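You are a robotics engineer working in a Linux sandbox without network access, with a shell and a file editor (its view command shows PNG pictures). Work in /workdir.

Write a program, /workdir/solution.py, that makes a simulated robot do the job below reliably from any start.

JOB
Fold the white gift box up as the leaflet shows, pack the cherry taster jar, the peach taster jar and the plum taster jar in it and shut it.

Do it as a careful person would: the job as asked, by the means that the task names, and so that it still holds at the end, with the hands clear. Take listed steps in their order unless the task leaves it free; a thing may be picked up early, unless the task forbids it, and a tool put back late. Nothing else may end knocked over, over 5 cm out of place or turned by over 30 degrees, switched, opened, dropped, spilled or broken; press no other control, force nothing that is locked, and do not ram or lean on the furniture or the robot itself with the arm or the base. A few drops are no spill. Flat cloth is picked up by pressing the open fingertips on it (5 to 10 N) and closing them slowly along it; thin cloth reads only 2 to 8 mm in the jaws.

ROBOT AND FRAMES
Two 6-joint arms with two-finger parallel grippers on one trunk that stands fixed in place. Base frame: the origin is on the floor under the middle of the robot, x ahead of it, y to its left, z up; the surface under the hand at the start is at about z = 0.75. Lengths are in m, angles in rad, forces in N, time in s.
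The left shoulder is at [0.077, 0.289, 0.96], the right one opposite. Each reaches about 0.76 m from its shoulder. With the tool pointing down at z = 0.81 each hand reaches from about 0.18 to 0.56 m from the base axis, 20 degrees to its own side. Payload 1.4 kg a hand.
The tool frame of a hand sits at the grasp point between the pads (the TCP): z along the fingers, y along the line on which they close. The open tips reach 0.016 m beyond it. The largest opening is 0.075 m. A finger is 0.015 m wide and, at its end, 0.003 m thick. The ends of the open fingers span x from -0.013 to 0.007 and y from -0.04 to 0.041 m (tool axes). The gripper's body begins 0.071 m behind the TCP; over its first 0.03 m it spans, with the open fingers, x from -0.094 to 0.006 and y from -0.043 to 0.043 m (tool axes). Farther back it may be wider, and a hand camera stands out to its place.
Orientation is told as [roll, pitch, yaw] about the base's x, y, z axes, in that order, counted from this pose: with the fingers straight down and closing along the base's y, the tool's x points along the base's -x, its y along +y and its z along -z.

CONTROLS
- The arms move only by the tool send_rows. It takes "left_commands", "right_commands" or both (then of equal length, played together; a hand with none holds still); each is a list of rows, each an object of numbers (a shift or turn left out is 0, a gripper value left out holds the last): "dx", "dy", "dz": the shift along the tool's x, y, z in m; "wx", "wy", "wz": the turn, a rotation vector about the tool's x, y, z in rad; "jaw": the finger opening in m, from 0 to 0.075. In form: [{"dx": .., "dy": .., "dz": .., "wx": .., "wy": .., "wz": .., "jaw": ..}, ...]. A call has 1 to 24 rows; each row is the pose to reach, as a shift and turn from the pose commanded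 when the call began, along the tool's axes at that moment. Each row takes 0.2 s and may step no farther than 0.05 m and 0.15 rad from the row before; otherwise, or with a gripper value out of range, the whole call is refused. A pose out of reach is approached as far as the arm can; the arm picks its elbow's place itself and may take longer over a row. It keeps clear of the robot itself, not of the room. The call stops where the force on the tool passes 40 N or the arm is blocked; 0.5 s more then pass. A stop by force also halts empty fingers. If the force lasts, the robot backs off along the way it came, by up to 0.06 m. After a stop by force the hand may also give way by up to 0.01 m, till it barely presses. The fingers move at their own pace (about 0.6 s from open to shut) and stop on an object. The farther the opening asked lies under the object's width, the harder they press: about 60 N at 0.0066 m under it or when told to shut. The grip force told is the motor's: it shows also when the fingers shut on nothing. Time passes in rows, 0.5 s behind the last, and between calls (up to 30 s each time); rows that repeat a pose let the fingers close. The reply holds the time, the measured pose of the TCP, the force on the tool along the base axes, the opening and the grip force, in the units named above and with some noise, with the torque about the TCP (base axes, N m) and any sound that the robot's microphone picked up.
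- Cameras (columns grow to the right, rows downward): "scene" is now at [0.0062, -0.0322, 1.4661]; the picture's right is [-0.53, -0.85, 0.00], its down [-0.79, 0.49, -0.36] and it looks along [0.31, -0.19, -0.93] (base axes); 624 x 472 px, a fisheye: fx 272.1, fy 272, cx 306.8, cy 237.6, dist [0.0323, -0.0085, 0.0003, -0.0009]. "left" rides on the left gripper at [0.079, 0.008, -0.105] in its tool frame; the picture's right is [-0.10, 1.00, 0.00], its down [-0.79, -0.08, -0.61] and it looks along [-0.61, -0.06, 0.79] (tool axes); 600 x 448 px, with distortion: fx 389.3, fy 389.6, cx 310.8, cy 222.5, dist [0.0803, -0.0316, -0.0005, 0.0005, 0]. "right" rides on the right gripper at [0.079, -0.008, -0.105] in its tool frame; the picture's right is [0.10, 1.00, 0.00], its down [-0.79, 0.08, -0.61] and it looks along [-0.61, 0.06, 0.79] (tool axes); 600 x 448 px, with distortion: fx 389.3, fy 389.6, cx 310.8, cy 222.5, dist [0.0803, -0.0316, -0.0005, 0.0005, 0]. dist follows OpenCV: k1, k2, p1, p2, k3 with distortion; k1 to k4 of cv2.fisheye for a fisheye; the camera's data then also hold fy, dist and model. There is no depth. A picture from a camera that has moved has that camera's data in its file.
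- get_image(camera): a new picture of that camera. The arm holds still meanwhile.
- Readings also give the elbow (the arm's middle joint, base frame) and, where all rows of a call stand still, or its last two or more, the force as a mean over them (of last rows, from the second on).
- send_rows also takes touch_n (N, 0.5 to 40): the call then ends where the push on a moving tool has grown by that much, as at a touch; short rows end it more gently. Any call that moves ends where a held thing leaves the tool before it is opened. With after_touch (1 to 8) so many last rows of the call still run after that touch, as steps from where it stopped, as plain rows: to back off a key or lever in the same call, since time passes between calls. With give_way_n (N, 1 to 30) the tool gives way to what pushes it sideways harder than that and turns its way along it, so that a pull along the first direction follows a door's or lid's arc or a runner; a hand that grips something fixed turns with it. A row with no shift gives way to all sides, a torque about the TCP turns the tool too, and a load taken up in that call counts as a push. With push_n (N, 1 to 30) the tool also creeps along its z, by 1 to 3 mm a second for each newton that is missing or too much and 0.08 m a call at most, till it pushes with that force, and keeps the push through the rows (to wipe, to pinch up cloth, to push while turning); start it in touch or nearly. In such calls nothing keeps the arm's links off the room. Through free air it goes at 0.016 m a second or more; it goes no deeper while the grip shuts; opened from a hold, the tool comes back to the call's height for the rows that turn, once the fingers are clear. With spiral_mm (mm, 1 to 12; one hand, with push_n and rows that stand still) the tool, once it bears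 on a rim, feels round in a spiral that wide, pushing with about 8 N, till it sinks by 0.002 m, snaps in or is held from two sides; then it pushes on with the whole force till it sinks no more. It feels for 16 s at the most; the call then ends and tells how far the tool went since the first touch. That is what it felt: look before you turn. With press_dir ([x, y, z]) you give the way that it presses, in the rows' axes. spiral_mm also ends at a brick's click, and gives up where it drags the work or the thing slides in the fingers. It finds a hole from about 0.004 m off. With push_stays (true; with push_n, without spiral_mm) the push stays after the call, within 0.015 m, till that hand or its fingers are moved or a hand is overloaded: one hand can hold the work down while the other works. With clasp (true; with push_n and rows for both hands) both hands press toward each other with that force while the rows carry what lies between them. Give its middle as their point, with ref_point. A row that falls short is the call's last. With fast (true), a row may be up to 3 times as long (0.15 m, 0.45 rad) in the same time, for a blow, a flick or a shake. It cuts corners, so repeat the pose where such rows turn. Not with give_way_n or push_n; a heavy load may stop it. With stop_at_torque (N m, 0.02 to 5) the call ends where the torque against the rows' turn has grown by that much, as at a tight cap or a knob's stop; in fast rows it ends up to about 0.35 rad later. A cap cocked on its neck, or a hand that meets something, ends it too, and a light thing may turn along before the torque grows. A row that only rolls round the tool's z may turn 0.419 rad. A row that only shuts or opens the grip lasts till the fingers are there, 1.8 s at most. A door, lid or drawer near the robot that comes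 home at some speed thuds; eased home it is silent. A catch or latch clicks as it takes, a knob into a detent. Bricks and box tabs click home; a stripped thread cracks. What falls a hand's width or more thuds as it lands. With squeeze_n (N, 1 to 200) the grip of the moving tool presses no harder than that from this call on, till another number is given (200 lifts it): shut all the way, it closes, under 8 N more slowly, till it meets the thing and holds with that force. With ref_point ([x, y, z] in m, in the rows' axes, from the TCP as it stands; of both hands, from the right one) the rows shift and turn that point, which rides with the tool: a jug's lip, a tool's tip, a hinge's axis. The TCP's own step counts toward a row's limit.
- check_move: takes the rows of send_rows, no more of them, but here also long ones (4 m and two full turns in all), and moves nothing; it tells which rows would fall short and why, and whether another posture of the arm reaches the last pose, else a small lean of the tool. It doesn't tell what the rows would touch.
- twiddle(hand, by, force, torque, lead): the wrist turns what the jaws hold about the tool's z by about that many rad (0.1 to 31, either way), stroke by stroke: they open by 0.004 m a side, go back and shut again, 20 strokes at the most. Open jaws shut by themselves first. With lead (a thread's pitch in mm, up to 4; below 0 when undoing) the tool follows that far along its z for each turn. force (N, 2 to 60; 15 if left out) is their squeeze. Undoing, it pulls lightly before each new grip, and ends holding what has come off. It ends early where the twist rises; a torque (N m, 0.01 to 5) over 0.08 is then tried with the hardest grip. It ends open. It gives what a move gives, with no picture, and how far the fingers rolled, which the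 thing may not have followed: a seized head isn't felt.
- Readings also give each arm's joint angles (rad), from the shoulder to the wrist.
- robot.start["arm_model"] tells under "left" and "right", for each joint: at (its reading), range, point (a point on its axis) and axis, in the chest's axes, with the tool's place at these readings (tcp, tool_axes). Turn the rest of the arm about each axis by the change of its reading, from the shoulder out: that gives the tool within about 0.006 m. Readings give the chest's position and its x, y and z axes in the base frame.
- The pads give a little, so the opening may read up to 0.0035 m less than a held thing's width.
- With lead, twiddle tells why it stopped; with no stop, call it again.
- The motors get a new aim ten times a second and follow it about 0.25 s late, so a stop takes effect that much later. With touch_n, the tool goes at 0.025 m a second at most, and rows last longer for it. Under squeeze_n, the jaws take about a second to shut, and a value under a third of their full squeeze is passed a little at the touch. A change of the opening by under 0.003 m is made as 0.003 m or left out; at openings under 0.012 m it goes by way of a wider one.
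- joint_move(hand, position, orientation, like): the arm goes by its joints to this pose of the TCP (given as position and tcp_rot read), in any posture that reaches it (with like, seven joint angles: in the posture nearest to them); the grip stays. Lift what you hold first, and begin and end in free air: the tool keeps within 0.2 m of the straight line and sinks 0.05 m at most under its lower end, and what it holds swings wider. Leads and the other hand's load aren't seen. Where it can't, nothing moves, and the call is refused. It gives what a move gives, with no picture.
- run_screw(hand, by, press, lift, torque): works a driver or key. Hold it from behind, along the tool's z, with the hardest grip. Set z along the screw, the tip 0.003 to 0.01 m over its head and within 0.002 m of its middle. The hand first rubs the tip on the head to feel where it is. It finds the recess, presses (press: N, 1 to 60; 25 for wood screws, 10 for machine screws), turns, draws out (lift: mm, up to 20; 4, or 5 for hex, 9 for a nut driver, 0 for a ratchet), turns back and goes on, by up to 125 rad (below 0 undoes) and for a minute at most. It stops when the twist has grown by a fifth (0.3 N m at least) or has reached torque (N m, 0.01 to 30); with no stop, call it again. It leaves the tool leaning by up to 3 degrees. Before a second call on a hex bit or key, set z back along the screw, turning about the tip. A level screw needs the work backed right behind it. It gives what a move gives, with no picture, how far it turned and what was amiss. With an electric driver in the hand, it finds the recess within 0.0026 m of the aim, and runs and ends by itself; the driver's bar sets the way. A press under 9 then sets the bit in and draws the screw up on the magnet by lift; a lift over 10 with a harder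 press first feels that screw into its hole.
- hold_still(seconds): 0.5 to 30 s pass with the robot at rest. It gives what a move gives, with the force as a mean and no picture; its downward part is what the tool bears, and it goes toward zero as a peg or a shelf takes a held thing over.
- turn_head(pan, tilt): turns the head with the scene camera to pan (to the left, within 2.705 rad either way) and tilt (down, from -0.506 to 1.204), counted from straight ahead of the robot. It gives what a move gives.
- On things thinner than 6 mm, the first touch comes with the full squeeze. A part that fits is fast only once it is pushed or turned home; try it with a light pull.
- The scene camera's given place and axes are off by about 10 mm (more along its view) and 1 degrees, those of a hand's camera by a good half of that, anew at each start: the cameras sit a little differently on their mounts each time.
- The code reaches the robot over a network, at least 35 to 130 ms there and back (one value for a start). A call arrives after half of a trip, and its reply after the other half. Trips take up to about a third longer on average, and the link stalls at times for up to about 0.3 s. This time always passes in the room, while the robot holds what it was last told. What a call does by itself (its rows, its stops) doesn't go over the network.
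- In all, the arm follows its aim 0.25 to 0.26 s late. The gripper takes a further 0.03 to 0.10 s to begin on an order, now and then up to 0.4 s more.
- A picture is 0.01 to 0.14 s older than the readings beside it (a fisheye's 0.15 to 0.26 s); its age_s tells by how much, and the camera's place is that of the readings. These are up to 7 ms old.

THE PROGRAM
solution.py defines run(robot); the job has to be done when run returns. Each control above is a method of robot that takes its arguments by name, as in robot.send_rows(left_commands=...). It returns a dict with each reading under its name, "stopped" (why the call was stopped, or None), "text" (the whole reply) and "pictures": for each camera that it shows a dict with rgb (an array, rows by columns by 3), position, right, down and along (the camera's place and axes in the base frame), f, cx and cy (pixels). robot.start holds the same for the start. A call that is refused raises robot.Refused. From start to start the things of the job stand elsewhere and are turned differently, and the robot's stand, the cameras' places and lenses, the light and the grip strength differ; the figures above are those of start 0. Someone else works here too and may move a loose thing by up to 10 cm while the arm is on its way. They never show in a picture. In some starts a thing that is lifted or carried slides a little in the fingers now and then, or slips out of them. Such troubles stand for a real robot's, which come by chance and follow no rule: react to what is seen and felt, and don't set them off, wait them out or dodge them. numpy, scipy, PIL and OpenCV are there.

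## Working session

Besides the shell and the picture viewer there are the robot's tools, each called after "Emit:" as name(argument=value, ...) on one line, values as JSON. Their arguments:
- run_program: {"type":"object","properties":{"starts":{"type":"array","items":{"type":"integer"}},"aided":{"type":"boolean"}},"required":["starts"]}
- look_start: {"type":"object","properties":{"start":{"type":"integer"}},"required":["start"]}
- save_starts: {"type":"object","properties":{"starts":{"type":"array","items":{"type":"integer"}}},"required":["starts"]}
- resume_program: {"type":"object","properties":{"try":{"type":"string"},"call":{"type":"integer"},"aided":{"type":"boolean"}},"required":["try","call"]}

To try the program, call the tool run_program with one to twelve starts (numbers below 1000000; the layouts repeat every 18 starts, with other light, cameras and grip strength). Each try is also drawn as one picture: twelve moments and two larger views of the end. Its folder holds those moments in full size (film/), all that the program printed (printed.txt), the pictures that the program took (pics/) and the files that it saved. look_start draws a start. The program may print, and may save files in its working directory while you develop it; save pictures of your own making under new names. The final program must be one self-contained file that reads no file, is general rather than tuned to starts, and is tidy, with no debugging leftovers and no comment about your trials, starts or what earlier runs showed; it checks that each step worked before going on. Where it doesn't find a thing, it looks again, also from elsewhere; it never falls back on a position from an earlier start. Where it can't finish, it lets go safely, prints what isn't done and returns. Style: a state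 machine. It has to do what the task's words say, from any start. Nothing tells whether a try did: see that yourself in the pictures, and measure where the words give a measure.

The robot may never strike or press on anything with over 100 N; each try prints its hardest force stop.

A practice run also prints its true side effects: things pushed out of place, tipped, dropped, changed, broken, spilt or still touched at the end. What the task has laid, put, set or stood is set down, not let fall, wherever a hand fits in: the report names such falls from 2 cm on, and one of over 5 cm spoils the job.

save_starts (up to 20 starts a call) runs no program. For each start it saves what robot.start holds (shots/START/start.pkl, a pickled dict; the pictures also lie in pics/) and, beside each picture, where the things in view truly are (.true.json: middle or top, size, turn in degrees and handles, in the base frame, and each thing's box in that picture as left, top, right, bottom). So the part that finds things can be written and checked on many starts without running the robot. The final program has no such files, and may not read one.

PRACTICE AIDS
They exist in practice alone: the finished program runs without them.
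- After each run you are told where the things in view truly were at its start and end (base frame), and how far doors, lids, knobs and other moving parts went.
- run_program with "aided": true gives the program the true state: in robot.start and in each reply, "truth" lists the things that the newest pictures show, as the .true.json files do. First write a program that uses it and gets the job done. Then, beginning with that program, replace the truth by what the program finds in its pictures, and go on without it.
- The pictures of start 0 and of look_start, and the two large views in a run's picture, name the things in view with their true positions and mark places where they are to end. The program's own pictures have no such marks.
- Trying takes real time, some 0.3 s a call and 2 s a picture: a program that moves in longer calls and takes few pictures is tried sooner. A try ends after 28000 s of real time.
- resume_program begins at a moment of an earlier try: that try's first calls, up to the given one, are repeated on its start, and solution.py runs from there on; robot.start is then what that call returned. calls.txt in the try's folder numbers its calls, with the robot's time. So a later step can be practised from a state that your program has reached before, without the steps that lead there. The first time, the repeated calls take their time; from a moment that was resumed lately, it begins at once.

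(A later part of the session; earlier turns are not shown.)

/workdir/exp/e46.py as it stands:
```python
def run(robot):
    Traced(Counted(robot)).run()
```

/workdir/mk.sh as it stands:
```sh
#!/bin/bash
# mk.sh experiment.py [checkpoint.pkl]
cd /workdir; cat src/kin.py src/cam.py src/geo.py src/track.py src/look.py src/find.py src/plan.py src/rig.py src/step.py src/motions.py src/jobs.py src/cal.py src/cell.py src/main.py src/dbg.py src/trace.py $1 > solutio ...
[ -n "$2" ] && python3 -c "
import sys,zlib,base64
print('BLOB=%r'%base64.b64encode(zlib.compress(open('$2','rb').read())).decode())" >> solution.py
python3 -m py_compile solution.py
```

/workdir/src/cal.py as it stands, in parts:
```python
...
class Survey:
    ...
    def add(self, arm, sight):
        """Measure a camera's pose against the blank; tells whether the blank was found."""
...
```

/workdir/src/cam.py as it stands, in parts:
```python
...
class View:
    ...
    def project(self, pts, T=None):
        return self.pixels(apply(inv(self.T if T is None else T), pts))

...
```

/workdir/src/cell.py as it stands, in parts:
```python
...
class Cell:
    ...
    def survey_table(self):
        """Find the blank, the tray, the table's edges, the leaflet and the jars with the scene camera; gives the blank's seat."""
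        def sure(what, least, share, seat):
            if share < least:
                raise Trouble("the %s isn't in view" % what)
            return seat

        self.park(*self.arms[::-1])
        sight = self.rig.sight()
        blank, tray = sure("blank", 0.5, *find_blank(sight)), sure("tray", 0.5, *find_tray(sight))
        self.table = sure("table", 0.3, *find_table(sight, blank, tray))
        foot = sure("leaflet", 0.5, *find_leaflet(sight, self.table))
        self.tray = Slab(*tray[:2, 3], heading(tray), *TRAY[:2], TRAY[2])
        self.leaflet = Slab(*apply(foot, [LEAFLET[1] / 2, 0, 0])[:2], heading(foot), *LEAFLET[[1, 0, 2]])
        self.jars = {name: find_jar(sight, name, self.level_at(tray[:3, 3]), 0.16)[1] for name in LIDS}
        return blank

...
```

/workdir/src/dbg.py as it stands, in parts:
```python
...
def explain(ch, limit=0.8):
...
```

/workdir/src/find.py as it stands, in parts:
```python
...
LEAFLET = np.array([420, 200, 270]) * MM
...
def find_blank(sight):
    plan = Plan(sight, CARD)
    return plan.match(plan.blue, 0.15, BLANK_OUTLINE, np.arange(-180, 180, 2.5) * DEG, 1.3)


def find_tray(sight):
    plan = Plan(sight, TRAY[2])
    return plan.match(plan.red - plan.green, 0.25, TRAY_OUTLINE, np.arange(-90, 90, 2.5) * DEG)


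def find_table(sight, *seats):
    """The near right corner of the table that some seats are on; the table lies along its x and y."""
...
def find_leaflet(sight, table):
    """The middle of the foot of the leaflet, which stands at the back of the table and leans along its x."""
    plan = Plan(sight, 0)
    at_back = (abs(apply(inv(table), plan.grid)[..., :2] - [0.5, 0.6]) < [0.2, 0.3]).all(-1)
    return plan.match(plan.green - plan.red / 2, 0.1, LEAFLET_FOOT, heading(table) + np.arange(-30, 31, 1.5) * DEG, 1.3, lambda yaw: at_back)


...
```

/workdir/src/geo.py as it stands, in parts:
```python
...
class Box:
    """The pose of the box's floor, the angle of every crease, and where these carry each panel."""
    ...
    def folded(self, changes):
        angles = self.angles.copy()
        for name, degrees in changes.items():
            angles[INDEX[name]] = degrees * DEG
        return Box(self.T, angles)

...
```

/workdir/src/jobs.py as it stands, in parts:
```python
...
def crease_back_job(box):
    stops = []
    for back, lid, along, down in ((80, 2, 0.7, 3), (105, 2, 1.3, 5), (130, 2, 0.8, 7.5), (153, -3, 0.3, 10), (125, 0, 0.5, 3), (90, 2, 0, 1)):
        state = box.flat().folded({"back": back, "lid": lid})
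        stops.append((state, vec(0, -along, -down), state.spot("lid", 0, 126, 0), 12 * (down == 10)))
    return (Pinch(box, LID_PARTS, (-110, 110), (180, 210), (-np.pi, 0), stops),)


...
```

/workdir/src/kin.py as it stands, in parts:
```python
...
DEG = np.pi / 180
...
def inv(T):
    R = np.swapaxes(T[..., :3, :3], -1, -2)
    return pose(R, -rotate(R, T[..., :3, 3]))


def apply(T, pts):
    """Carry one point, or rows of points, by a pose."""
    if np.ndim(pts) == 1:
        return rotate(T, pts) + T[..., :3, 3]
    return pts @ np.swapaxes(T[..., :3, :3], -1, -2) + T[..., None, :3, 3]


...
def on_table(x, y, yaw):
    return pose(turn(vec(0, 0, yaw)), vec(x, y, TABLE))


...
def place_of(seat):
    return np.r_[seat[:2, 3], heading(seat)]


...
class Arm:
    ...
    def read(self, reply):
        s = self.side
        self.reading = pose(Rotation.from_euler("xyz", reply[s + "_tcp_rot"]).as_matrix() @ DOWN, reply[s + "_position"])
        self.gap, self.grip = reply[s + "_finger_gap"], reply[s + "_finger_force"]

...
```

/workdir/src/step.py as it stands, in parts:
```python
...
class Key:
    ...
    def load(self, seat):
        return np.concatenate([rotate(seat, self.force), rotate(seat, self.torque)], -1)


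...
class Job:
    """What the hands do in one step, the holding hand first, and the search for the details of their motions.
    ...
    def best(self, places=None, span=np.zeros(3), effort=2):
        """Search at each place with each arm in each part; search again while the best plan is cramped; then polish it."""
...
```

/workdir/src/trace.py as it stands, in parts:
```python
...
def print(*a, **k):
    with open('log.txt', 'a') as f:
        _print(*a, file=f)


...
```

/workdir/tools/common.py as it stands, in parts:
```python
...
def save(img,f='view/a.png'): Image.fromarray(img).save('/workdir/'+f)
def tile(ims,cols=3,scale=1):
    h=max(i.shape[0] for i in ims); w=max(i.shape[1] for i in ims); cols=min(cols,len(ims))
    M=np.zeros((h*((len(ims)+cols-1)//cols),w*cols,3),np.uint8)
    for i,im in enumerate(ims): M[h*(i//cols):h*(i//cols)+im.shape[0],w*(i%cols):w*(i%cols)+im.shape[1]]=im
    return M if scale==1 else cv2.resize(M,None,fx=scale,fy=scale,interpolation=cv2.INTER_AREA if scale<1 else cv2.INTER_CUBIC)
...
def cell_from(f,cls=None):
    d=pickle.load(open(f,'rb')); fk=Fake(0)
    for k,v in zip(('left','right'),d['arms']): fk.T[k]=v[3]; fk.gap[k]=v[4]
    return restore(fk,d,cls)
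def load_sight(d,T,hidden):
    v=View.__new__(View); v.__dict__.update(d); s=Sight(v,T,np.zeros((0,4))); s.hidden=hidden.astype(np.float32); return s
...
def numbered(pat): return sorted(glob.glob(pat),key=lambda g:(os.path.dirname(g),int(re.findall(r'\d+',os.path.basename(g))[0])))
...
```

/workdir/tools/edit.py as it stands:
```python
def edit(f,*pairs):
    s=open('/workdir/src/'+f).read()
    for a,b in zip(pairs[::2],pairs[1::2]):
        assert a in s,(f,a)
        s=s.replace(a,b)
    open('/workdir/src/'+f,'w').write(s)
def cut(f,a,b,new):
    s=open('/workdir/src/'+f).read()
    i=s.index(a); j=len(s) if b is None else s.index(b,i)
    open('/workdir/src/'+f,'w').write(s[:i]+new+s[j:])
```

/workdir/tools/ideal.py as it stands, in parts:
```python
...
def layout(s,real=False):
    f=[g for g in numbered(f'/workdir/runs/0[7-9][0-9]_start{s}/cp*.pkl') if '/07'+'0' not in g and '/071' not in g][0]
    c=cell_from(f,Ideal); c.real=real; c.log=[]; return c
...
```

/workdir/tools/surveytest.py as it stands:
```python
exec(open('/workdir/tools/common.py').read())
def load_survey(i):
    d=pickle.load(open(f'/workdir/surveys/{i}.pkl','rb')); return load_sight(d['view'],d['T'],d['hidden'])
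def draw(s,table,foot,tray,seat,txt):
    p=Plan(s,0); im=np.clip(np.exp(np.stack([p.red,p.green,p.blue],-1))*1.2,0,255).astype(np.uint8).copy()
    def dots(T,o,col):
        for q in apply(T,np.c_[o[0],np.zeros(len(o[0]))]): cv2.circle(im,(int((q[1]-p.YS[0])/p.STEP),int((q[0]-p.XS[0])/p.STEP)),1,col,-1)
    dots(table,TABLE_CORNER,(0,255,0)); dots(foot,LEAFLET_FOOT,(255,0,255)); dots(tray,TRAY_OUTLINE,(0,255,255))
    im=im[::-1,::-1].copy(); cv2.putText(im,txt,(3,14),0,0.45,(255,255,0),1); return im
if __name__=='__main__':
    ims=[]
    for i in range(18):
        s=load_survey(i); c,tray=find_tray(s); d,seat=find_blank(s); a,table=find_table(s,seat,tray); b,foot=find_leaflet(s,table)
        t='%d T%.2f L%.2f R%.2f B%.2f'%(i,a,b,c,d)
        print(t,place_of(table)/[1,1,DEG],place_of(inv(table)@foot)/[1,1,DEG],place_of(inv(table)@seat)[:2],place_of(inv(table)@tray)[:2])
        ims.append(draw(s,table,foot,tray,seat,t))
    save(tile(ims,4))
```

```bash
cd /workdir; cat tools/ideal.py tools/fake.py; sed -n 60,126p src/dbg.py
```

```text
# the state machine with ideal outcomes, for seats and reach
exec(open('/workdir/tools/common.py').read())
class Ideal(Packer):
    def on_inspect(self):
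        b=self.box; lying='back' if 2<b['back']<35 else 'floor'
        f=Box(np.eye(4),b.angles).flat(lying); self.box=f.at(b.seat()@f.T)
        if self.real:
            for arm in sorted(self.arms,key=lambda arm:-arm.tool[2,3]):
                g=None if arm.laden else self.viewpoint(arm,self.loose,[self.box])
                if g is None: self.park(arm); self.log.append('noview')
                else: self.travel(arm,g,keep_other=False)
        return State.PLAN
    def shapes(self,arms): return None
    def disturbed(self,s): return False
    def approach(self,ch):
        if self.real: return Packer.approach(self,ch)
        return ch.arms[0]
    def park(self,*arms):
        if self.real: Packer.park(self,*arms)
    def perform(self,ch):
        if self.real: return Packer.perform(self,ch)
        seat=self.box.seat()
        for k in ch.keys[0]:
            if k.box: self.box=k.box.at(seat@k.box.T)
    def on_fold(self):
        ch=self.choice; self.log.append('%s%s:%s%.0f/%.1f'%('!'*(not ch.good),'+'.join(short(k) for k in list(self.step.outcome)[:1]),ch.arms[0].side[0],ch.cost,ch.room))
        if not ch.good and VERBOSE: explain(ch)
        r=Packer.on_fold(self)
        if self.step.latches: self.clicked.add(self.step)
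        return r
    def plan_move(self,goal):
        ch=Packer.plan_move(self,goal)
        if ch is None: self.log.append("NOMOVE"); return None
        end=self.box.seat()@[k.box for k in ch.keys[0] if k.box][-1].T
        st=np.array([self.box.seat()@k.box.seat() for k in ch.keys[0] if k.box]); room=self.seat_room(st).min()
        self.log.append('>(%.2f,%.2f,%d)%s%s'%(*end[:2,3],heading(end)/DEG,'~'*int(apart(end,goal)>0.01),'' if room>0.5 else 'ROOM%.1f'%room)); return ch
    def on_pick_jar(self):
        ch=self.choice; self.log.append('%sjar:%s%.0f/%.1f'%('!'*(not ch.good),ch.arms[0].side[0],ch.cost,ch.room))
        if not ch.good and VERBOSE: explain(ch)
        self.packed[self.wanted]=self.delivery()[0]; del self.jars[self.wanted]; return State.PLAN
    def worn_out(self,w,m): return Packer.worn_out(self,w,m)
def layout(s,real=False):
    f=[g for g in numbered(f'/workdir/runs/0[7-9][0-9]_start{s}/cp*.pkl') if '/07'+'0' not in g and '/071' not in g][0]
    c=cell_from(f,Ideal); c.real=real; c.log=[]; return c
if __name__=='__main__' and len(sys.argv)>1:
    VERBOSE=int(os.environ.get('V',0))
    for s in map(int,sys.argv[1:]):
        c=layout(s,bool(os.environ.get('REAL'))); t=time.time(); c.counts['troubles']=22; c.run(State.PLAN)
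        print('== %d %.0fs moves %d sim %.0f:'%(s,time.time()-t,sum(x[0]=='>' for x in c.log),c.rig.robot.robot.clock),' '.join(c.log),flush=True)
# kinematic stand-in for the robot: follows rows exactly, no pictures
class Refused(Exception): pass
class Fake:
    Refused=Refused
    def __init__(self,s):
        self.start=start(s); self.T={k:Arm(self.start,k).reading for k in ('left','right')}; self.gap={'left':0.075,'right':0.075}; self.clock=0; self.calls=0
    def reply(self):
        r=dict(stopped=None,text='',clock=self.clock); self.calls+=1
        for k,T in self.T.items():
            r.update({k+'_tcp_rot':Rotation.from_matrix(T[:3,:3]@DOWN).as_euler('xyz'),k+'_position':T[:3,3],k+'_finger_gap':self.gap[k],k+'_finger_force':0,k+'_joint angles':[0]*7})
        return r
    def send_rows(self,left_commands=None,right_commands=None,**o):
        for k,rows in (('left',left_commands),('right',right_commands)):
            if rows:
                assert len(rows)<=24; prev=np.eye(4)
                for w in rows:
                    D=pose(turn([w['wx'],w['wy'],w['wz']]),[w['dx'],w['dy'],w['dz']]); d=difference(D,prev); prev=D
                    assert norm(d[:3])<=0.15 and norm(d[3:])<=0.05,d
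                    self.gap[k]=w.get('jaw',self.gap[k])
                self.T[k]=self.T[k]@D; self.clock+=0.2*len(rows)+0.5
        return self.reply()
    def turn_head(self,**k): return self.reply()
    def hold_still(self,seconds): self.clock+=seconds; return self.reply()
    def joint_move(self,hand,**k): return self.reply()
        self.robot, self.n, self.start, self.Refused = robot, n, start or robot.start, robot.Refused

    def __getattr__(self, name):
        f = getattr(self.robot, name)
        def call(**k):
            self.n += 1
            r = f(**k)
            truth(r)
            return r
        return call


def checkpoint(c, **more):
    start = {k: v for k, v in c.rig.robot.start.items() if k in ('arm_model', 'chest axes', 'chest position') or k.startswith(('left_', 'right_'))}
    start['pictures'] = {k: dict(v, rgb=np.zeros(v['rgb'].shape[:2]+(0,), np.uint8)) for k, v in c.rig.robot.start['pictures'].items()}
    d = dict(start=start, n=c.rig.robot.n, arms=[(a.error, a.aim, a.jaw, a.reading, a.gap) for a in c.arms], scene=c.rig.scene_error, box=(c.box.T, c.box.angles),
             things=[(s.seat, s.half, s.top, s.radius) for s in c.things], table=c.table, jars=c.jars, true=dict(TRUE), more=more, packed=getattr(c, 'packed', {}),
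             palettes=[zlib.compress(p.counts.tobytes()) for p in c.palettes.values()])
    pickle.dump(d, open('cp%d.pkl' % d['n'], 'wb'))


def restore(robot, d, cls=None):
    if isinstance(d, str):
        d = pickle.loads(zlib.decompress(base64.b64decode(d)))
    c = (cls or Packer)(Counted(robot, d['start'], d['n']))
    for a, v in zip(c.arms, d['arms']):
        a.error, a.aim, a.jaw, a.reading, a.gap = v
    for a in c.arms: a.lens.size, a.lens.rgb = np.array([600, 448]), np.zeros((448, 600, 3), np.uint8)
    c.rig.scene_error, c.box, c.table = d['scene'], Box(*d['box']), d['table']
    c.tray, c.leaflet = [Slab(*seat[:2, 3], heading(seat), *(2 * half), *rest) for seat, half, *rest in d['things'][:2]]
    c.jars, c.packed, c.calibrated = d.get('jars', {}), d.get('packed', {}), True
    if c.jars: c.tray.top = TRAY[2]
    c.rig.reply = robot.start
    TRUE.update(d['true'])
    c.more = d['more']
    c.clicked = {s for s in FOLDING if s.title in c.more.get('clicked', ()) or ('clicked' not in c.more and s.latches and not s.due(c.box))}
    for p, v in zip(c.palettes.values(), d.get('palettes', ())): p.counts = np.frombuffer(zlib.decompress(v), np.float32).reshape(p.counts.shape).copy()
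    return c


def explain(ch, limit=0.8):
    if not VERBOSE: return print('  %s cost %.0f room %.2f at %.2f %.2f %d' % (ch.arms[0].side[0], ch.cost, ch.room, *ch.x[-3:-1], ch.x[-1] / DEG))
    job, arms = ch.job, ch.arms
    x = ch.x[None]; seats = on_table(*x[:, -3:].T); keys = job.keys(x)
    flaws = job.rooms(arms, x)[1]
    out = ['%s cost %.1f room %.2f flaws %.1f seat %.1f' % (arms[0].side[0], ch.cost, ch.room, (flaws ** 2).sum(), cost_of(job.cell.seat_lack(seats))[0])]
    centres, now = [], {}
    for h, (arm, ks) in enumerate(zip(arms, keys)):
        q, give, room = job.reach(arm, seats, ks)
        if room.min() < limit: out.append('%d.%d %s %.1f' % (h, room.argmin() % len(ks), ['lee', 'aimlee', 'lag', 'table', 'jump'][room.argmin() // len(ks)], room.min()))
        centres.append(both_balls(arm, q, np.array([k.gap for k in ks]), give))
        r = room_around(centres[-1], job.cell.things)[:, 0]
        if r.min() < limit: out.append('%d.%d obst %.1f b%d' % (h, r.min(1).argmin(), r.min(), r.min(0).argmin()))
    for h, (m, part) in enumerate(zip(job.motions, np.split(x.T, job.cuts))):
        if min([9] + [r[0] for r in m.rooms(*part)]) < limit: out.append('%d own' % h)
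    for moment in moments(keys):
        for hand, i in moment.items(): now[hand] = keys[hand][i], centres[hand][:, i]
        box = keys[hand][i].box or box
        for h, (k, at) in now.items():
            r = room_at(at[0], box, seats, k.touched, k.depth)[0]
            if r.min() < limit and (h == hand or r.min() < 0.6): out.append('%d.%d box(h%d) %.1f b%d' % (hand, i, h, r.min(), r.argmin()))
        if len(now) == 2:
            r = room_between(now[0][1], now[1][1]).min()
            if r < limit: out.append('%d.%d arms %.1f' % (hand, i, r))
    print('  ' + '; '.join(out)[:300]); print('  x', ' '.join('%.2f' % v if abs(v) < 10 else '%d' % v for v in ch.x))
```

```bash
cd /workdir; export OMP_NUM_THREADS=1; python3 - <<'E'
s=open('/workdir/tools/ideal.py').read()
a=s.index("    f=[g for g in numbered"); b=s.index("if __name__")
s=s[:a]+'''    c=cell_from('/workdir/runs/076_start31/cp52.pkl',Ideal); c.real=real; c.log=[]
    d=pickle.load(open(f'/workdir/surveys/{s}.pkl','rb')); c.rig.sight=lambda:load_sight(d['view'],d['T'],d['hidden'])
    c.real=False; c.box=Box(c.survey_table()); c.real=real; return c
'''+s[b:]
open('/workdir/tools/ideal.py','w').write(s)
E
(python3 tools/ideal.py 13 16 > /tmp/i1.txt 2>&1 &) ; timeout 570 python3 tools/ideal.py 17 15 > /tmp/i2.txt 2>&1; cat /tmp/i1.txt /tmp/i2.txt
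```

```text
plan: no way to crease the back wall
plan: no way to crease the back wall
plan: no way to crease the back wall
plan: no way to crease the back wall
Not done: crease the back wall; fold the right front ear in; fold the right back ear in; fold the left front ear in; fold the left back ear in; raise the right side wall; raise the left side wall; roll the right side wall over; roll the left side wall over; pack the cherry jar; pack the peach jar; pack the plum jar; fold the right wing; fold the left wing; fold the tuck; crease the tuck; crease the right wing; crease the left wing; shut the lid
== 13 65s moves 3 sim 0: >(0.38,0.28,-9)~ >(0.38,0.16,32) B:l1/1.6 F:l5/0.8 >(0.39,0.06,39) B:r3/1.4 F:l2/1.1
The box is folded, packed and shut.
== 16 178s moves 13 sim 0: >(0.38,0.20,-41)~ >(0.41,0.14,9) B:l0/1.7 F:l3/0.8 >(0.40,0.04,22) B:r0/1.4 F:l11/0.6 >(0.44,0.09,-11) B:l0/1.3 >(0.35,0.16,-62) rfe:l19/0.8 >(0.37,0.20,-105) rbe:l16/0.8 >(0.35,0.13,-102) lfe:r15/1.0 lbe:r26/0.6 rO:l0/1.1 lO:l1/0.9 >(0.39,0.12,-85) rO:l9/0.7 >(0.40,0.05,-82) !lO:r16/0.5 >(0.40,0.04,-124) jar:r5/0.8 jar:r6/0.7 jar:r5/0.8 >(0.40,0.06,-87) rW:l2/1.2 lW:r3/1.0 >(0.43,0.07,-122) TK:r1/0.9 TK:l1/1.5 >(0.37,0.12,-127) rW:l12/0.8 lW:r19/0.8 L:r1/1.5
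The box is folded, packed and shut.
== 17 207s moves 18 sim 0: >(0.38,0.21,-73)~ >(0.40,0.16,-16)~ >(0.41,0.14,8) B:l0/1.7 F:l2/0.8 >(0.41,0.17,-45)~ >(0.38,0.21,-104)~ B:l5/1.3 >(0.40,0.11,-152) F:r1/0.9 >(0.43,0.17,-88)~ >(0.46,0.09,-25) B:l1/1.0 >(0.42,0.19,-73) rfe:l18/1.2 rbe:l28/0.5 >(0.35,0.19,-99) lfe:r16/0.7 >(0.31,0.12,-111) lbe:r24/0.7 >(0.38,0.18,-90) rO:l0/1.2 lO:l1/1.0 rO:l11/0.7 >(0.40,0.06,-82) !lO:r19/0.4 >(0.40,0.06,-49) jar:l5/0.8 jar:l8/0.6 >(0.40,0.06,-122) jar:r3/0.8 >(0.41,0.06,-83) rW:l2/1.1 lW:r3/1.0 >(0.43,0.06,-121) TK:r1/0.9 TK:l1/1.5 >(0.36,0.12,-127) rW:l12/0.8 lW:r19/0.7 L:r1/1.5
The box is folded, packed and shut.
== 15 123s moves 12 sim 0: >(0.41,0.10,-50)~ >(0.41,0.11,6) B:l0/1.7 F:l2/0.9 >(0.40,0.05,25) B:r0/1.5 F:l0/1.3 >(0.45,0.10,-10) B:l0/1.6 >(0.37,0.09,-62) rfe:l10/1.1 >(0.35,0.08,-77) rbe:l16/0.8 >(0.37,0.06,-100) lfe:r12/1.0 lbe:r22/0.7 rO:r1/1.6 lO:l0/1.1 rO:l16/0.6 >(0.39,-0.01,-94) lO:r7/0.8 >(0.40,0.03,-124) jar:r5/0.8 jar:r6/0.7 jar:r5/0.8 >(0.41,0.00,-89) rW:l2/1.1 lW:r5/1.3 >(0.42,-0.01,-95) TK:l1/1.2 TK:r1/1.5 >(0.37,0.01,-75) rW:l12/1.1 lW:r10/1.2 L:l1/1.6
```

```bash
cd /workdir; export OMP_NUM_THREADS=1; cat src/jobs.py; cat src/step.py
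```

```text
LID_PARTS = ("lid", "tuck") + WINGS
ALONG_WALL = (-80, 80)


def pry_job(box):
    return Press(box, "back", ALONG_WALL, (60, 100), vec(0, -3, -21)), Pry(box, 10.5)


def pried(box):
    """The flat box as it will lie after prying."""
    lifted = box.folded({"back": 9}).flat("back")
    return lifted.at(box.seat() @ lifted.T)


def raise_front_job(box):
    return (Press(box, "floor", ALONG_WALL, (-25, 10), vec(0, -2, -21)),
            Sweep(box, "front", [ALONG_WALL, (-105, -98)], [ALONG_WALL, (-102, -98)], 70, early=True))


def raise_back_job(box):
    return (Press(box, "floor", ALONG_WALL, (-30, 20), -20 * EZ),
            Sweep(box, "back", [(-100, 100), (170, 258)], [(-75, 75), (140, 250)], 110, touched=LID_PARTS))


def crease_back_job(box):
    stops = []
    for back, lid, along, down in ((80, 2, 0.7, 3), (105, 2, 1.3, 5), (130, 2, 0.8, 7.5), (153, -3, 0.3, 10), (125, 0, 0.5, 3), (90, 2, 0, 1)):
        state = box.flat().folded({"back": back, "lid": lid})
        stops.append((state, vec(0, -along, -down), state.spot("lid", 0, 126, 0), 12 * (down == 10)))
    return (Pinch(box, LID_PARTS, (-110, 110), (180, 210), (-np.pi, 0), stops),)


def crease_front_job(box):
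    return (Press(box, "floor", ALONG_WALL, (12, 32), vec(0, -3.5, -21)),
            Sweep(box, "front", [ALONG_WALL, (-105, -98)], [ALONG_WALL, (-99, -94)], 168, 2.2))


def ear_job(box, wall, side):
    return Press(box, "floor", ALONG_WALL, (-35, 35), -20 * EZ), Stroke(box, (wall + " ear", side), 160)


def pinch_front(box, states, downs, xs=(-72, 72)):
    stops = [(state, -down * EZ, None, 0) for state, down in zip(states, downs)]
    return (Pinch(box, ("front",), xs, (-92, -80), (0.6, np.pi - 0.6), stops),)


def pinch_side(box, side, states):
    behind = tuple((name, side) for name in ("top", "inner", "front ear", "back ear"))
    ways = np.pi * (side > 0) + np.sort(side * np.array([0.2, -0.8]))
    stops = [(state, -0.5 * EZ, None, 0) for state in states]
    return (Pinch(box, (("outer", side),), sorted((side * 138, side * 144)), (-38, -15), ways, stops, behind=behind),)


def move_jobs(box, stops):
    """Ways to take the box through some seats: a flat one is dragged, a limp one lifted, a stiff one slid."""
    flat = box.flat()
    if box["back"] < 35:
        return [(Drag(box, stops), Drag(box, stops))]
    if min(box["outer", 1], box["outer", -1]) > 80:
        states = [flat.at(stop) for stop in stops]
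        return [pinch_front(box, states, [0.5] * len(stops)), pinch_side(box, 1, states), pinch_side(box, -1, states)]
    states = [flat.at(raised(stop, 28 * MM)) for stop in stops]
    if box["front"] < 60:
        states = [(state, 0 * EZ, None, 0) for state in states] + [(flat.at(stops[-1]), -EZ, None, 0)]
        return [(Pinch(box, LID_PARTS, (-110, 110), (150, 250), (-np.pi, 0), states),)]
    states += [flat.at(stops[-1]).folded({"front": a}) for a in (90, 86)]
    return [pinch_front(box, states, [0] * len(stops) + [1.5, 1.5])]


def tilt_job(box, side):
    outer = ("outer", side)
    angles = list(np.linspace(box[outer], 62, 4)[1:]) + [30]
    states = [box.folded({outer: a, "front": 86}).flat(outer) for a in angles] + [box.folded({outer: 30, "front": a}).flat() for a in (90, 86)]
    return pinch_front(box, states, [3.5, 4, 4.5, 1, 1, 1], sorted((side * 25, side * 72)))


def roll_job(box, side):
    held = lambda back, lid: box.flat().folded({"back": back, "lid": lid})
    stops = [(held(88, 8), vec(0, -0.5, -2), None, 0), (held(90, -3), vec(0, -2.2, -14), None, 0)]
    return Pinch(box, LID_PARTS, sorted((-side * 80, side * 10)), (135, 197), (-np.pi, 0), stops, holds=True), Roll(held(90, -8), side)


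def press_side(box, side, force, ys=(-30, 30)):
    return Press(box, ("top", side), (side * 158.5,) * 2, ys, -force * EZ, lying=False)


def wing_job(box, side):
    wing, flat = ("wing", side), box.flat()
    stops = [(flat.folded({wing: a}), -1.5 * EZ, None, 10 * (a > 110)) for a in (40, 80, 115, 70) if a > min(box[wing], 65)]
    ways = sorted((-np.pi / 2, -np.pi / 2 - side * 1.9))
    return press_side(box, -side, 12), Pinch(box, (wing,), sorted((side * 102, side * 122)), (150, 185), ways, stops)


def tuck_job(box, most=72):
    stops = []
    for lid, tuck in ((13, 20), (16, 45), (16, most), (7, 0.6 * most)):
        state = box.flat().folded({"lid": lid, "tuck": tuck})
        stops += [(state, -3 * (lid > 10) * EZ, None, 10 * (tuck == most))] * int(tuck > min(box["tuck"], 40))
    return (Pinch(box, ("tuck",), (-68, 68), (228, 254), (-np.pi, 0), stops),)


def crimp_tuck_job(box):
    return (Crimp(box, "tuck"),)


def crimp_wing_job(box, side):
    return press_side(box, -side, 19, (-15, 15)), Crimp(box, ("wing", side), 152 if box["wing", side] < 76 else 160)


def shut_job(box):
    return (Shut(box),)


# ---------------------------------------------------------------- planning a step for one or two hands

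class Key:
    """A pose of a hand in the frame of the box's seat, for many candidate plans at once.

    Keys are played by stage; those of two hands in the same stage are played together.
    """

    def __init__(self, stage, T, jaw, box, force=np.zeros(3), touched=(), depth=30 * MM, torque=np.zeros(3), gap=None,
                 speed=0.1, rest=0, **options):
        self.stage, self.T, self.jaw, self.box, self.touched, self.depth = stage, T, jaw, box, touched, depth
        self.force, self.torque = (np.broadcast_to(v, T.shape[:-2] + (3,)) for v in (force, torque))
        self.gap, self.fixed = np.broadcast_to(jaw if gap is None else gap, T.shape[:-2]), False
        self.pace = dict(speed=speed, rest=rest, **options)

    def load(self, seat):
        return np.concatenate([rotate(seat, self.force), rotate(seat, self.torque)], -1)


def moments(all_keys):
    """The keys in their order; each moment tells for the hands that move which of their keys they go to."""
    order = []
    for stage in sorted({key.stage for keys in all_keys for key in keys}):
        lists = [[(hand, i) for i, key in enumerate(keys) if key.stage == stage] for hand, keys in enumerate(all_keys)]
        order += [dict(pairs) for pairs in zip(*filter(None, lists))]
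    return order


class Job:
    """What the hands do in one step, the holding hand first, and the search for the details of their motions.

    A plan is a row of numbers: those of each motion, then the x, y and yaw of the box's seat.
    """

    def __init__(self, cell, *motions):
        self.cell, self.motions = cell, motions
        self.lo, self.hi = np.array([b for m in motions for b in m.bounds], float).T
        self.cuts = np.cumsum([len(m.bounds) for m in motions])

    def keys(self, x):
        """The keys of one plan, or without repetitions those of many."""
        all_keys = [m.keys(*part) for m, part in zip(self.motions, np.split(x.T, self.cuts))]
        if x.ndim > 1:
            all_keys = [list(dict.fromkeys(keys)) for keys in all_keys]
        for key in all_keys[-1]:
            if key.fixed:
                key.T = inv(on_table(*x.T[-3:])) @ key.T
        return all_keys

    def reach(self, arm, seats, keys):
        """An arm's joint angles at its keys, how far they give there, and the room that is left to its limits."""
        T, load = seats @ np.array([key.T for key in keys]), np.array([key.load(seats) for key in keys])
        q, leeway = arm.solve(T)
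        levers = arm.levers(q)
        give = (levers * load[..., None, :]).sum(-1) / STIFFNESS
        lag, tips = norm((levers[..., :3] * give[..., None]).sum(-2)), apply(T, TIP)
        borne = np.where(tips[..., 2] < TABLE + 10 * MM, self.cell.inside_table(tips) / (8 * MM), 9)
        jumps = abs(np.diff(q, axis=0)).max(2) * np.array([[a.fixed == b.fixed] for a, b in zip(keys, keys[1:])])
        return q, give, np.vstack([leeway / 0.07, arm.leeway(q + give) / 0.07, (78 * MM - lag) / (7 * MM), borne, (1.3 - jumps) / 0.25]).T

    def rooms(self, arms, x):
        """All the room that plans leave, and what else speaks against them."""
        seats, all_keys = on_table(*x[:, -3:].T), self.keys(x)
        rooms, centres, now, seen = [], [], {}, set()
        for arm, keys in zip(arms, all_keys):
            q, give, room = self.reach(arm, seats, keys)
            centres.append(both_balls(arm, q, np.array([key.gap for key in keys]), give))
            rooms += [room, room_around(centres[-1], self.cell.things).min(0)]
        for moment in moments(all_keys):
            for hand, i in moment.items():
                now[hand] = all_keys[hand][i], centres[hand][:, i]
            box = all_keys[hand][i].box or box
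            for key, at in now.values():
                if (id(key.T), key.gap.flat[0], id(box)) not in seen:
                    rooms.append(room_at(at[0], box, seats, key.touched, key.depth))
                    seen.add((id(key.T), key.gap.flat[0], id(box)))
            if len(now) == 2:
                rooms.append(room_between(now[0][1], now[1][1]))
        flaws = self.motions[0].strain(*all_keys)
        for m, part in zip(self.motions, np.split(x.T, self.cuts)):
            flaws = flaws + m.flaws(*part)
            rooms += [np.transpose([room]) for room in m.rooms(*part)]
        return np.hstack(rooms), np.transpose(flaws)

    def shortfalls(self, arms, x, lo, hi):
        rooms, flaws = self.rooms(arms, x)
        flaws = np.c_[flaws, (2 * (2 * x - lo - hi) / (hi - lo + 1e-6))[:, -3:]]
        return np.c_[lack(rooms), flaws, -flaws, self.cell.seat_lack(on_table(*x[:, -3:].T))]

    def guesses(self, arms, lo, hi, count):
        """Random plans that are within easy reach: for each of some seats the best few of many draws for each hand."""
        seats = RANDOM.uniform(lo[-3:], hi[-3:], (400, 3))
        seats = seats[np.argsort(cost_of(self.cell.seat_lack(on_table(*seats.T))))[:40]]
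        x = RANDOM.uniform(lo, hi, (1600, len(lo)))
        x[:, -3:] = np.repeat(seats, 40, 0)
        parts, total = [], 0
        for arm, keys, part in zip(arms, self.keys(x), np.split(x, self.cuts, 1)):
            cost = cost_of(lack(self.reach(arm, on_table(*x[:, -3:].T), keys)[2])).reshape(40, 40)
            best = (np.argsort(cost)[:, :5] + 40 * np.arange(40)[:, None]).ravel()
            parts.append(part[best])
            total = total + cost.ravel()[best]
        x = np.hstack(parts + [np.repeat(seats, 5, 0)])[np.argsort(total)[:100]]
        return x[np.argsort(cost_of(self.shortfalls(arms, x, lo, hi)))[:count]]

    def search(self, arms, place, span, rounds, first=None):
        """A plan for these arms, with the box's seat within a span of a place."""
        lo, hi = np.r_[self.lo, place - span], np.r_[self.hi, place + span]
        x = self.guesses(arms, lo, hi, rounds[0]) if first is None else [np.clip(first, lo, hi)]
        return Choice(self, arms, *descend(lambda x: self.shortfalls(arms, x, lo, hi), x, lo, hi, rounds))

    def best(self, places=None, span=np.zeros(3), effort=2):
        """Search at each place with each arm in each part; search again while the best plan is cramped; then polish it."""
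        rounds, arms = [5] * 3 + [3] * 3 + [1] * 3, self.cell.arms
        orders = [order for order in (arms, arms[::-1]) if all(arm.laden == m.laden for arm, m in zip(order, self.motions))]
        trials = [(order, np.array(place), span) for order in orders for place in places or [place_of(self.cell.box.seat())]]
        if not trials:
            raise Trouble("no hand is free")
        found = [self.search(*trial, rounds) for trial in trials]
        for _ in range(effort):
            first = cheapest(*found)
            for i in np.argsort([choice.cost for choice in found])[:2]:
                if first.room < 1 and found[i].cost < 4 * first.cost + 50:
                    found[i] = cheapest(found[i], self.search(*trials[i], rounds))
        i = np.argmin([choice.cost for choice in found])
        return self.search(*trials[i], [1] * 8, found[i].x)

    def brought_here(self, choice):
        """A plan for another seat, fitted to where the box is."""
        return self.search(choice.arms, place_of(self.cell.box.seat()), np.zeros(3), [1] * 10, choice.x)


def cheapest(*choices):
    return min(choices, key=lambda choice: choice.cost)


class Choice:
    """A job with its details settled."""

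    def __init__(self, job, arms, x, cost):
        self.job, self.arms, self.x, self.cost = job, arms, x, cost
        self.room = job.rooms(arms, x[None])[0].min()
        self.seat, self.keys = on_table(*x[-3:]), job.keys(x)
        self.good = self.room > 0.5 and cost < 40
```

```bash
cd /workdir; export OMP_NUM_THREADS=1; cat > /tmp/c.py <<'E'
__name__='x'
exec(open('/workdir/tools/ideal.py').read())
c=layout(13); print(place_of(c.leaflet.seat),c.leaflet.half,c.leaflet.top)
c.box=Box(on_table(0.39,0.06,39*DEG)).folded({'back':48,'front':87,("front ear", 1): -14, ("front ear", -1): -14})
job=Job(c,*crease_back_job(c.box))
explain(job.best())
for seats in ([(0.45, 0.11, -14)],[(0.49, 0.06, -155)],[(0.40,0.1,10)],[(0.40,0.1,180)],[(0.33,0.1,-90)],[(0.42,0.1,90)]):
    print(seats); explain(job.best([(x,y,a*DEG) for x,y,a in seats],np.array([0.08,0.1,0.45])))
E
python3 /tmp/c.py; sed -n 1,110p src/plan.py
```

```text
[ 0.69   0.068 -0.079] [0.1  0.21] 0.27
  r cost 131.4 room -1.40 flaws 0.1 seat 1.7; 0.0 lee 0.7; 0.1 obst -1.4 b58; 0.1 box(h0) 0.8 b51; 0.2 box(h0) 0.8 b51; 0.3 box(h0) 0.8 b51; 0.4 box(h0) 0.8 b51; 0.5 box(h0) 0.8 b51; 0.6 box(h0) 0.8 b51; 0.7 box(h0) 0.8 b51; 0.8 box(h0) 0.8 b51; 0.9 box(h0) 0.8 b51
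  x -56 210 -0.96 -0.90 0.39 0.06 0.68
[(0.45, 0.11, -14)]
  l cost 123.9 room 0.42 flaws 0.0 seat 105.2; 0.1 obst 0.4 b58
  x -65 210 -1.14 -0.22 0.38 0.21 0.02
[(0.49, 0.06, -155)]
  r cost 469.7 room -1.91 flaws 0.2 seat 119.1; 0.6 obst -1.9 b60; 0 own; 0.1 box(h0) 0.6 b51; 0.2 box(h0) 0.6 b51; 0.3 box(h0) 0.6 b51; 0.4 box(h0) 0.6 b51; 0.5 box(h0) 0.6 b51; 0.6 box(h0) 0.6 b51; 0.7 box(h0) 0.6 b51; 0.8 box(h0) 0.6 b51; 0.9 box(h0) 0.6 b51
  x 44 210 -2.50 0.87 0.41 0.12 -2.47
[(0.4, 0.1, 10)]
  l cost 128.9 room 0.21 flaws 0.1 seat 111.6; 0.6 lee 0.7; 0.1 obst 0.2 b58
  x -66 210 -1.11 -0.37 0.38 0.20 0.01
[(0.4, 0.1, 180)]
  l cost 58.0 room 0.14 flaws 0.0 seat 29.3; 0.0 obst 0.1 b58; 0 own; 0.1 box(h0) 0.8 b51; 0.2 box(h0) 0.8 b51; 0.3 box(h0) 0.8 b51; 0.4 box(h0) 0.8 b51; 0.5 box(h0) 0.8 b51; 0.6 box(h0) 0.8 b51; 0.7 box(h0) 0.8 b51; 0.8 box(h0) 0.8 b51; 0.9 box(h0) 0.8 b51
  x 71 210 -1.85 0.42 0.38 0.20 2.71
[(0.33, 0.1, -90)]
  l cost 952.8 room -2.60 flaws 0.4 seat 5.9; 0.0 lee -2.6; 0.6 obst -2.1 b58; 0.0 box(h0) -0.1 b59; 0.1 box(h0) -0.1 b59; 0.2 box(h0) -0.1 b59; 0.6 box(h0) -1.2 b46
  x -110 184 -0.24 0.64 0.37 0.14 -1.19
[(0.42, 0.1, 90)]
  r cost 93.6 room -0.17 flaws 0.4 seat 1.1; 0.6 lag 0.6; 0.6 obst -0.2 b44; 0.6 box(h0) 0.7 b1
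  x -64 186 -0.35 -0.13 0.46 0.16 1.12


# ---------------------------------------------------------------- room to move

# Balls (x, z or x, y, z, then radius) that fill a finger and the rest of a hand, in the tool frame.
FINGER = np.array([(-3.5, 13.5, 2), (3.5, 13.5, 2), (-10, 6, 2.5), (3.5, 6, 2.5), (-17, -3, 3), (-7, -3, 3), (3, -3, 3),
                   (-26, -13, 4), (-12, -13, 4), (2, -13, 4), (-37, -24, 6), (-18, -24, 6), (0, -24, 6),
                   (-55, -38, 8), (-37, -38, 8), (-19, -38, 8), (-2, -38, 8),
                   (-88, -54, 12), (-67, -52, 12), (-45, -54, 12), (-23, -54, 12), (-2, -54, 12)]) * MM
BODY = np.array([(x, y, -76, 19) for x in (-80, -44, -8) for y in (-28, 0, 28)]
                + [(-44, 0, -110, 33), (-44, 0, -150, 34), (0, 0, -122, 9), (22, 0, -122, 9), (44, 0, -122, 9),
                   (84, 0, -112, 27)]) * MM
HAND = np.vstack([np.c_[FINGER[:, 0], s * FINGER[:, 2], FINGER[:, 1:]] for s in (1, -1)] + [BODY])
LOAD = np.array([0, 0, 11, 29]) * MM
OPENING = np.outer(np.repeat([0.5, -0.5, 0], [len(FINGER), len(FINGER), len(BODY)]), EY)
RADII = np.r_[HAND[:, 3], np.array([37, 40] + [42] * 10 + [45]) * MM].astype(np.float32)
DEPTH = np.r_[TIP[2] - HAND[:, 2], [0.2] * 4]
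OUTER = len(DEPTH)
NEED = np.clip(2 * MM + 0.08 * DEPTH, 2 * MM, 14 * MM).astype(np.float32)
COARSE = np.flatnonzero((RADII > 7 * MM) | (RADII < 2.2 * MM))


def balls(arm, q, jaw, base=None):
    """The centres of the balls that fill an arm, from its fingertips back to its foot."""
    T, P, axes = arm.chain.forward(q)
    foot, shoulder, elbow, wrist, bend = np.moveaxis(P, -2, 0)[:5]
    back, steps = np.cross(unit(wrist - elbow), axes[..., 2, :]), np.linspace(0, 1, 5)
    links = [2 * bend - apply(T, arm.chain.wrist), bend] + [wrist + t * (elbow - wrist + back * 50 * MM) for t in steps]
    links += [elbow + t * (shoulder - elbow) for t in steps] + [foot]
    hand = apply(T, HAND[:, :3] + np.asarray(jaw)[..., None, None] * OPENING)
    centres = np.concatenate([hand, np.stack(links, -2)], -2).astype(np.float32)
    return apply((arm.base() if base is None else base).astype(np.float32), centres)


def both_balls(arm, q, jaw, give=0):
    """An arm's balls as they truly lie and as the robot is told; both must keep clear of the other arm's."""
    return np.array([balls(arm, q, jaw), balls(arm, q - arm.bend(q) + give, jaw, np.eye(4))])


def standing(arm):
    return both_balls(arm, arm.q[None], arm.gap, arm.chain.inverse(arm.aim)[0] - arm.chain.inverse(arm.reading)[0])


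class Slab:
    """An obstacle: an upright block, or with a radius a round thing."""

    def __init__(self, x, y, yaw, length, width, top, radius=0.0):
        self.seat, self.half, self.top, self.radius = on_table(x, y, yaw), np.array([length, width]) / 2, top, radius
        self.back = inv(self.seat).astype(np.float32)

    def distance(self, pts):
        """How far points (3 by n) are from the block."""
        d = self.back[:3, :3] @ pts + self.back[:3, 3:]
        outside = lambda d: np.sqrt((np.maximum(d, 0) ** 2).sum(0)) + np.minimum(d.max(0), 0)
        return outside(np.array([outside(abs(d[:2]) - self.half[:, None].astype(np.float32)) - self.radius, d[2] - self.top]))


ROBOT_BODY = [Slab(0, 0, 0, 0.32, 0.84, 0.15), Slab(0, 0, 0, 0.12, 0.12, 0.8)]


def columns(pts):
    return np.ascontiguousarray(pts.reshape(-1, 3).T, np.float32)


def gap_among(pts, obstacles):
    flat = columns(pts)
    return np.min([slab.distance(flat) for slab in obstacles] + [np.ones_like(flat[0])], 0).reshape(pts.shape[:-1])


# A room is a clearance in units of its need: 1 is the least that is comfortable.

def room_at(centres, box, seat, touched=(), depth=0):
    """The outer balls' room at the box; the fingers' ends may touch some panels."""
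    local = apply(inv(seat).astype(np.float32), centres[:, :OUTER])
    gap = box.distance(columns(local), touched, np.tile(DEPTH < depth, len(local)))
    return (gap.reshape(-1, OUTER) - RADII[:OUTER]) / NEED


def room_around(centres, things):
    """The outer balls' room at things on the table and, true or told, at the robot's body."""
    outer = centres[..., :OUTER, :]
    gap = np.minimum(gap_among(outer[0], things), gap_among(outer, ROBOT_BODY).min(0))
    return (gap - RADII[:OUTER]) / (NEED + 6 * MM)


def room_between(a, b):
    """The room of one arm's coarse balls from the other arm."""
    a, b, radii = a[..., COARSE, :], b[..., COARSE, :], RADII[COARSE]
    squares = -2 * a @ np.swapaxes(b, -1, -2)
    squares += (a * a).sum(-1)[..., None] + 1e-6
    squares += (b * b).sum(-1)[..., None, :]
    gaps = np.sqrt(squares, out=squares)
    gaps -= radii[:, None]
    return (gaps.min(-2).min(0) - radii) / (14 * MM)


def free_room(arm, q, jaw, other, box, things):
    """The rooms of an arm's postures among all that stands still."""
    centres = both_balls(arm, q, jaw)
    near = np.minimum(room_at(centres[0], box.local(), box.seat()), room_around(centres, things))
    trunk = (gap_among(centres[1, :, OUTER:], ROBOT_BODY[1:]) - RADII[OUTER:]) / (12 * MM)
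    shoulder = (norm(centres[1, :, :len(HAND), None] - centres[1, :, None, -5:]).min(-1) - RADII[:len(HAND)] - RADII[-1]) / (12 * MM)
    rooms = [near, room_between(standing(other), centres), trunk, shoulder]
    if arm.laden:
        jar = apply(arm.tool_at(q), LOAD[:3])
        gap = np.minimum(box.local().distance(columns(apply(inv(box.seat()), jar))), gap_among(jar, things))
        rooms.append((gap[:, None] - LOAD[3]) / (8 * MM))
    return np.hstack(rooms)
```

```bash
cd /workdir; export OMP_NUM_THREADS=1; python3 - <<'E'
__name__='x'
exec(open('/workdir/tools/surveytest.py').read())
seen=set()
for f in numbered('shots/*/pics/*.true.json'):
    for t in json.load(open(f))['things']:
        if 'leaflet' in t['name'] and f.split('/')[1] not in seen:
            i=int(f.split('/')[1]); seen.add(i); s=load_survey(i); c,tray=find_tray(s); d,seat=find_blank(s); a,table=find_table(s,seat,tray); b,foot=find_leaflet(s,table)
            print(i,t,apply(inv(foot),np.array(t['centre'])))
ims=[]
for i in (13,8,4,5):
    s=load_survey(i); c,tray=find_tray(s); d,seat=find_blank(s); a,table=find_table(s,seat,tray); b,foot=find_leaflet(s,table)
    im=s.view.rgb.copy()
    for lean,col in ((0.5,(0,255,0)),(0,(255,0,0))):
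        P=np.array([[0,-.21,0],[0,.21,0],[.266*lean,.21,.266],[.266*lean,-.21,.266],[0,-.21,0]])
        P=np.concatenate([np.linspace(a,b,30) for a,b in zip(P,P[1:])])
        for p in s.view.project(apply(foot,P),s.T): cv2.circle(im,(int(p[0]),int(p[1])),1,col,-1)
    ims.append(im[:260,60:500])
save(tile(ims,2,1.5))
E
```

```text
(no output)
```

View /workdir/view/a.png

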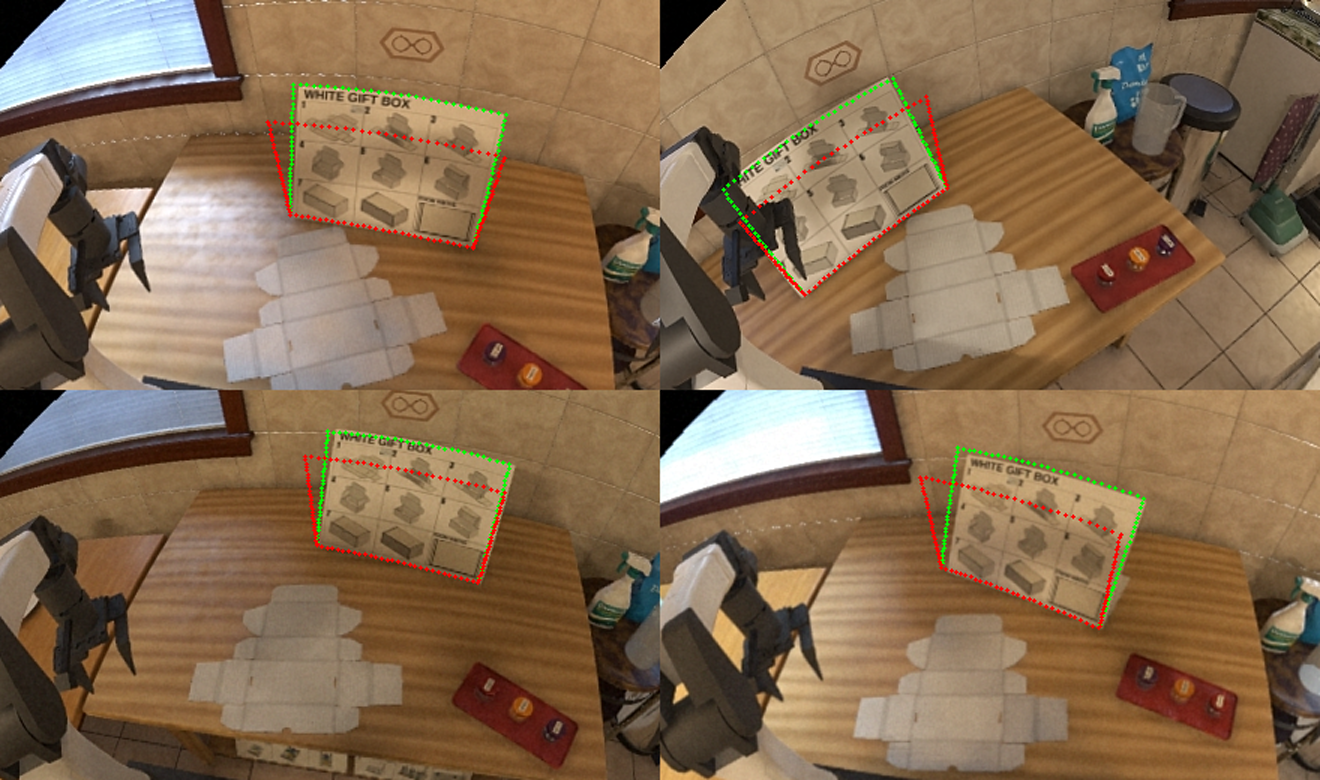

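```bash
cd /workdir; export OMP_NUM_THREADS=1; python3 - <<'E'
exec(open('/workdir/tools/edit.py').read())
edit('plan.py','"""An obstacle: an upright block, or with a radius a round thing."""','"""An obstacle: a block that may lean along its x, or with a radius a round thing."""',
'top, radius=0.0):','top, radius=0.0, lean=0.0):','''        self.back = inv(self.seat).astype(np.float32)
''','''        self.back = inv(self.seat).astype(np.float32)
        self.back[0] -= lean * self.back[2]
''')
edit('cell.py','*LEAFLET[[1, 0, 2]])','*LEAFLET[[1, 0, 2]], lean=0.42)')
edit('dbg.py',"    c.jars, c.packed, c.calibrated","    c.leaflet.back[0] -= 0.42 * c.leaflet.back[2]\n    c.jars, c.packed, c.calibrated")
E
python3 /tmp/c.py | grep -v '^  x' | cut -c1-150 & timeout 500 python3 tools/ideal.py 13; wait
```

```text
[ 0.69   0.068 -0.079] [0.1  0.21] 0.27
  r cost 131.4 room -1.40 flaws 0.1 seat 1.7; 0.0 lee 0.7; 0.1 obst -1.4 b58; 0.1 box(h0) 0.8 b51; 0.2 box(h0) 0.8 b51; 0.3 box(h0) 0.8 b51; 0.4 box(h
[(0.45, 0.11, -14)]
  l cost 123.8 room 0.39 flaws 0.0 seat 105.1; 0.6 lee 0.8; 0.6 obst 0.4 b58
[(0.49, 0.06, -155)]
  r cost 170.3 room -0.93 flaws 0.1 seat 47.9; 0.6 lag 0.6; 0.6 obst -0.9 b60; 0.1 box(h0) 0.7 b51; 0.2 box(h0) 0.7 b51; 0.3 box(h0) 0.7 b51; 0.4 box(
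[(0.4, 0.1, 10)]
  l cost 128.9 room 0.21 flaws 0.1 seat 111.6; 0.6 lee 0.7; 0.1 obst 0.2 b58
[(0.4, 0.1, 180)]
  l cost 58.0 room 0.14 flaws 0.0 seat 29.3; 0.0 obst 0.1 b58; 0 own; 0.1 box(h0) 0.8 b51; 0.2 box(h0) 0.8 b51; 0.3 box(h0) 0.8 b51; 0.4 box(h0) 0.8 b
[(0.33, 0.1, -90)]
  l cost 332.8 room -1.52 flaws 0.2 seat 5.7; 0.5 lag -0.3; 0.6 obst -1.5 b61; 0.1 box(h0) 0.7 b48; 0.2 box(h0) 0.7 b48; 0.3 box(h0) 0.7 b48; 0.4 box(
[(0.42, 0.1, 90)]
  r cost 10.4 room 0.66 flaws 0.3 seat 1.0; 0.6 obst 0.7 b44
The box is folded, packed and shut.
== 13 165s moves 12 sim 0: >(0.39,0.28,-9)~ >(0.38,0.16,33) B:l1/1.6 F:l3/0.8 >(0.38,0.05,33) B:r2/1.5 F:l6/1.3 >(0.38,0.21,1) >(0.40,0.31,9) B:l2/1.0 >(0.39,0.17,-88) rfe:l17/1.0 rbe:l26/0.5 >(0.37,0.12,-100) lfe:r13/1.0 lbe:r28/0.6 rO:r1/1.1 lO:l1/0.9 >(0.38,0.11,-76) rO:l7/0.7 >(0.41,-0.02,-82) lO:r8/0.7 >(0.40,0.03,-123) jar:r5/0.8 jar:r6/0.7 jar:r5/0.8 >(0.40,0.00,-87) rW:l2/1.1 lW:r5/1.2 >(0.43,-0.03,-83) TK:l1/0.8 TK:r1/1.5 rW:l32/0.5 lW:r11/0.8 L:r2/1.4
```

```bash
cd /workdir; grep -c lean src/plan.py src/cell.py src/dbg.py; rm -rf src_080; cp -r src src_080; ./mk.sh exp/e46.py; wc solution.py; pgrep -a python | head
```

```text
src/plan.py:5
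src/cell.py:1
src/dbg.py:0
  2802  17661 139812 solution.py
```

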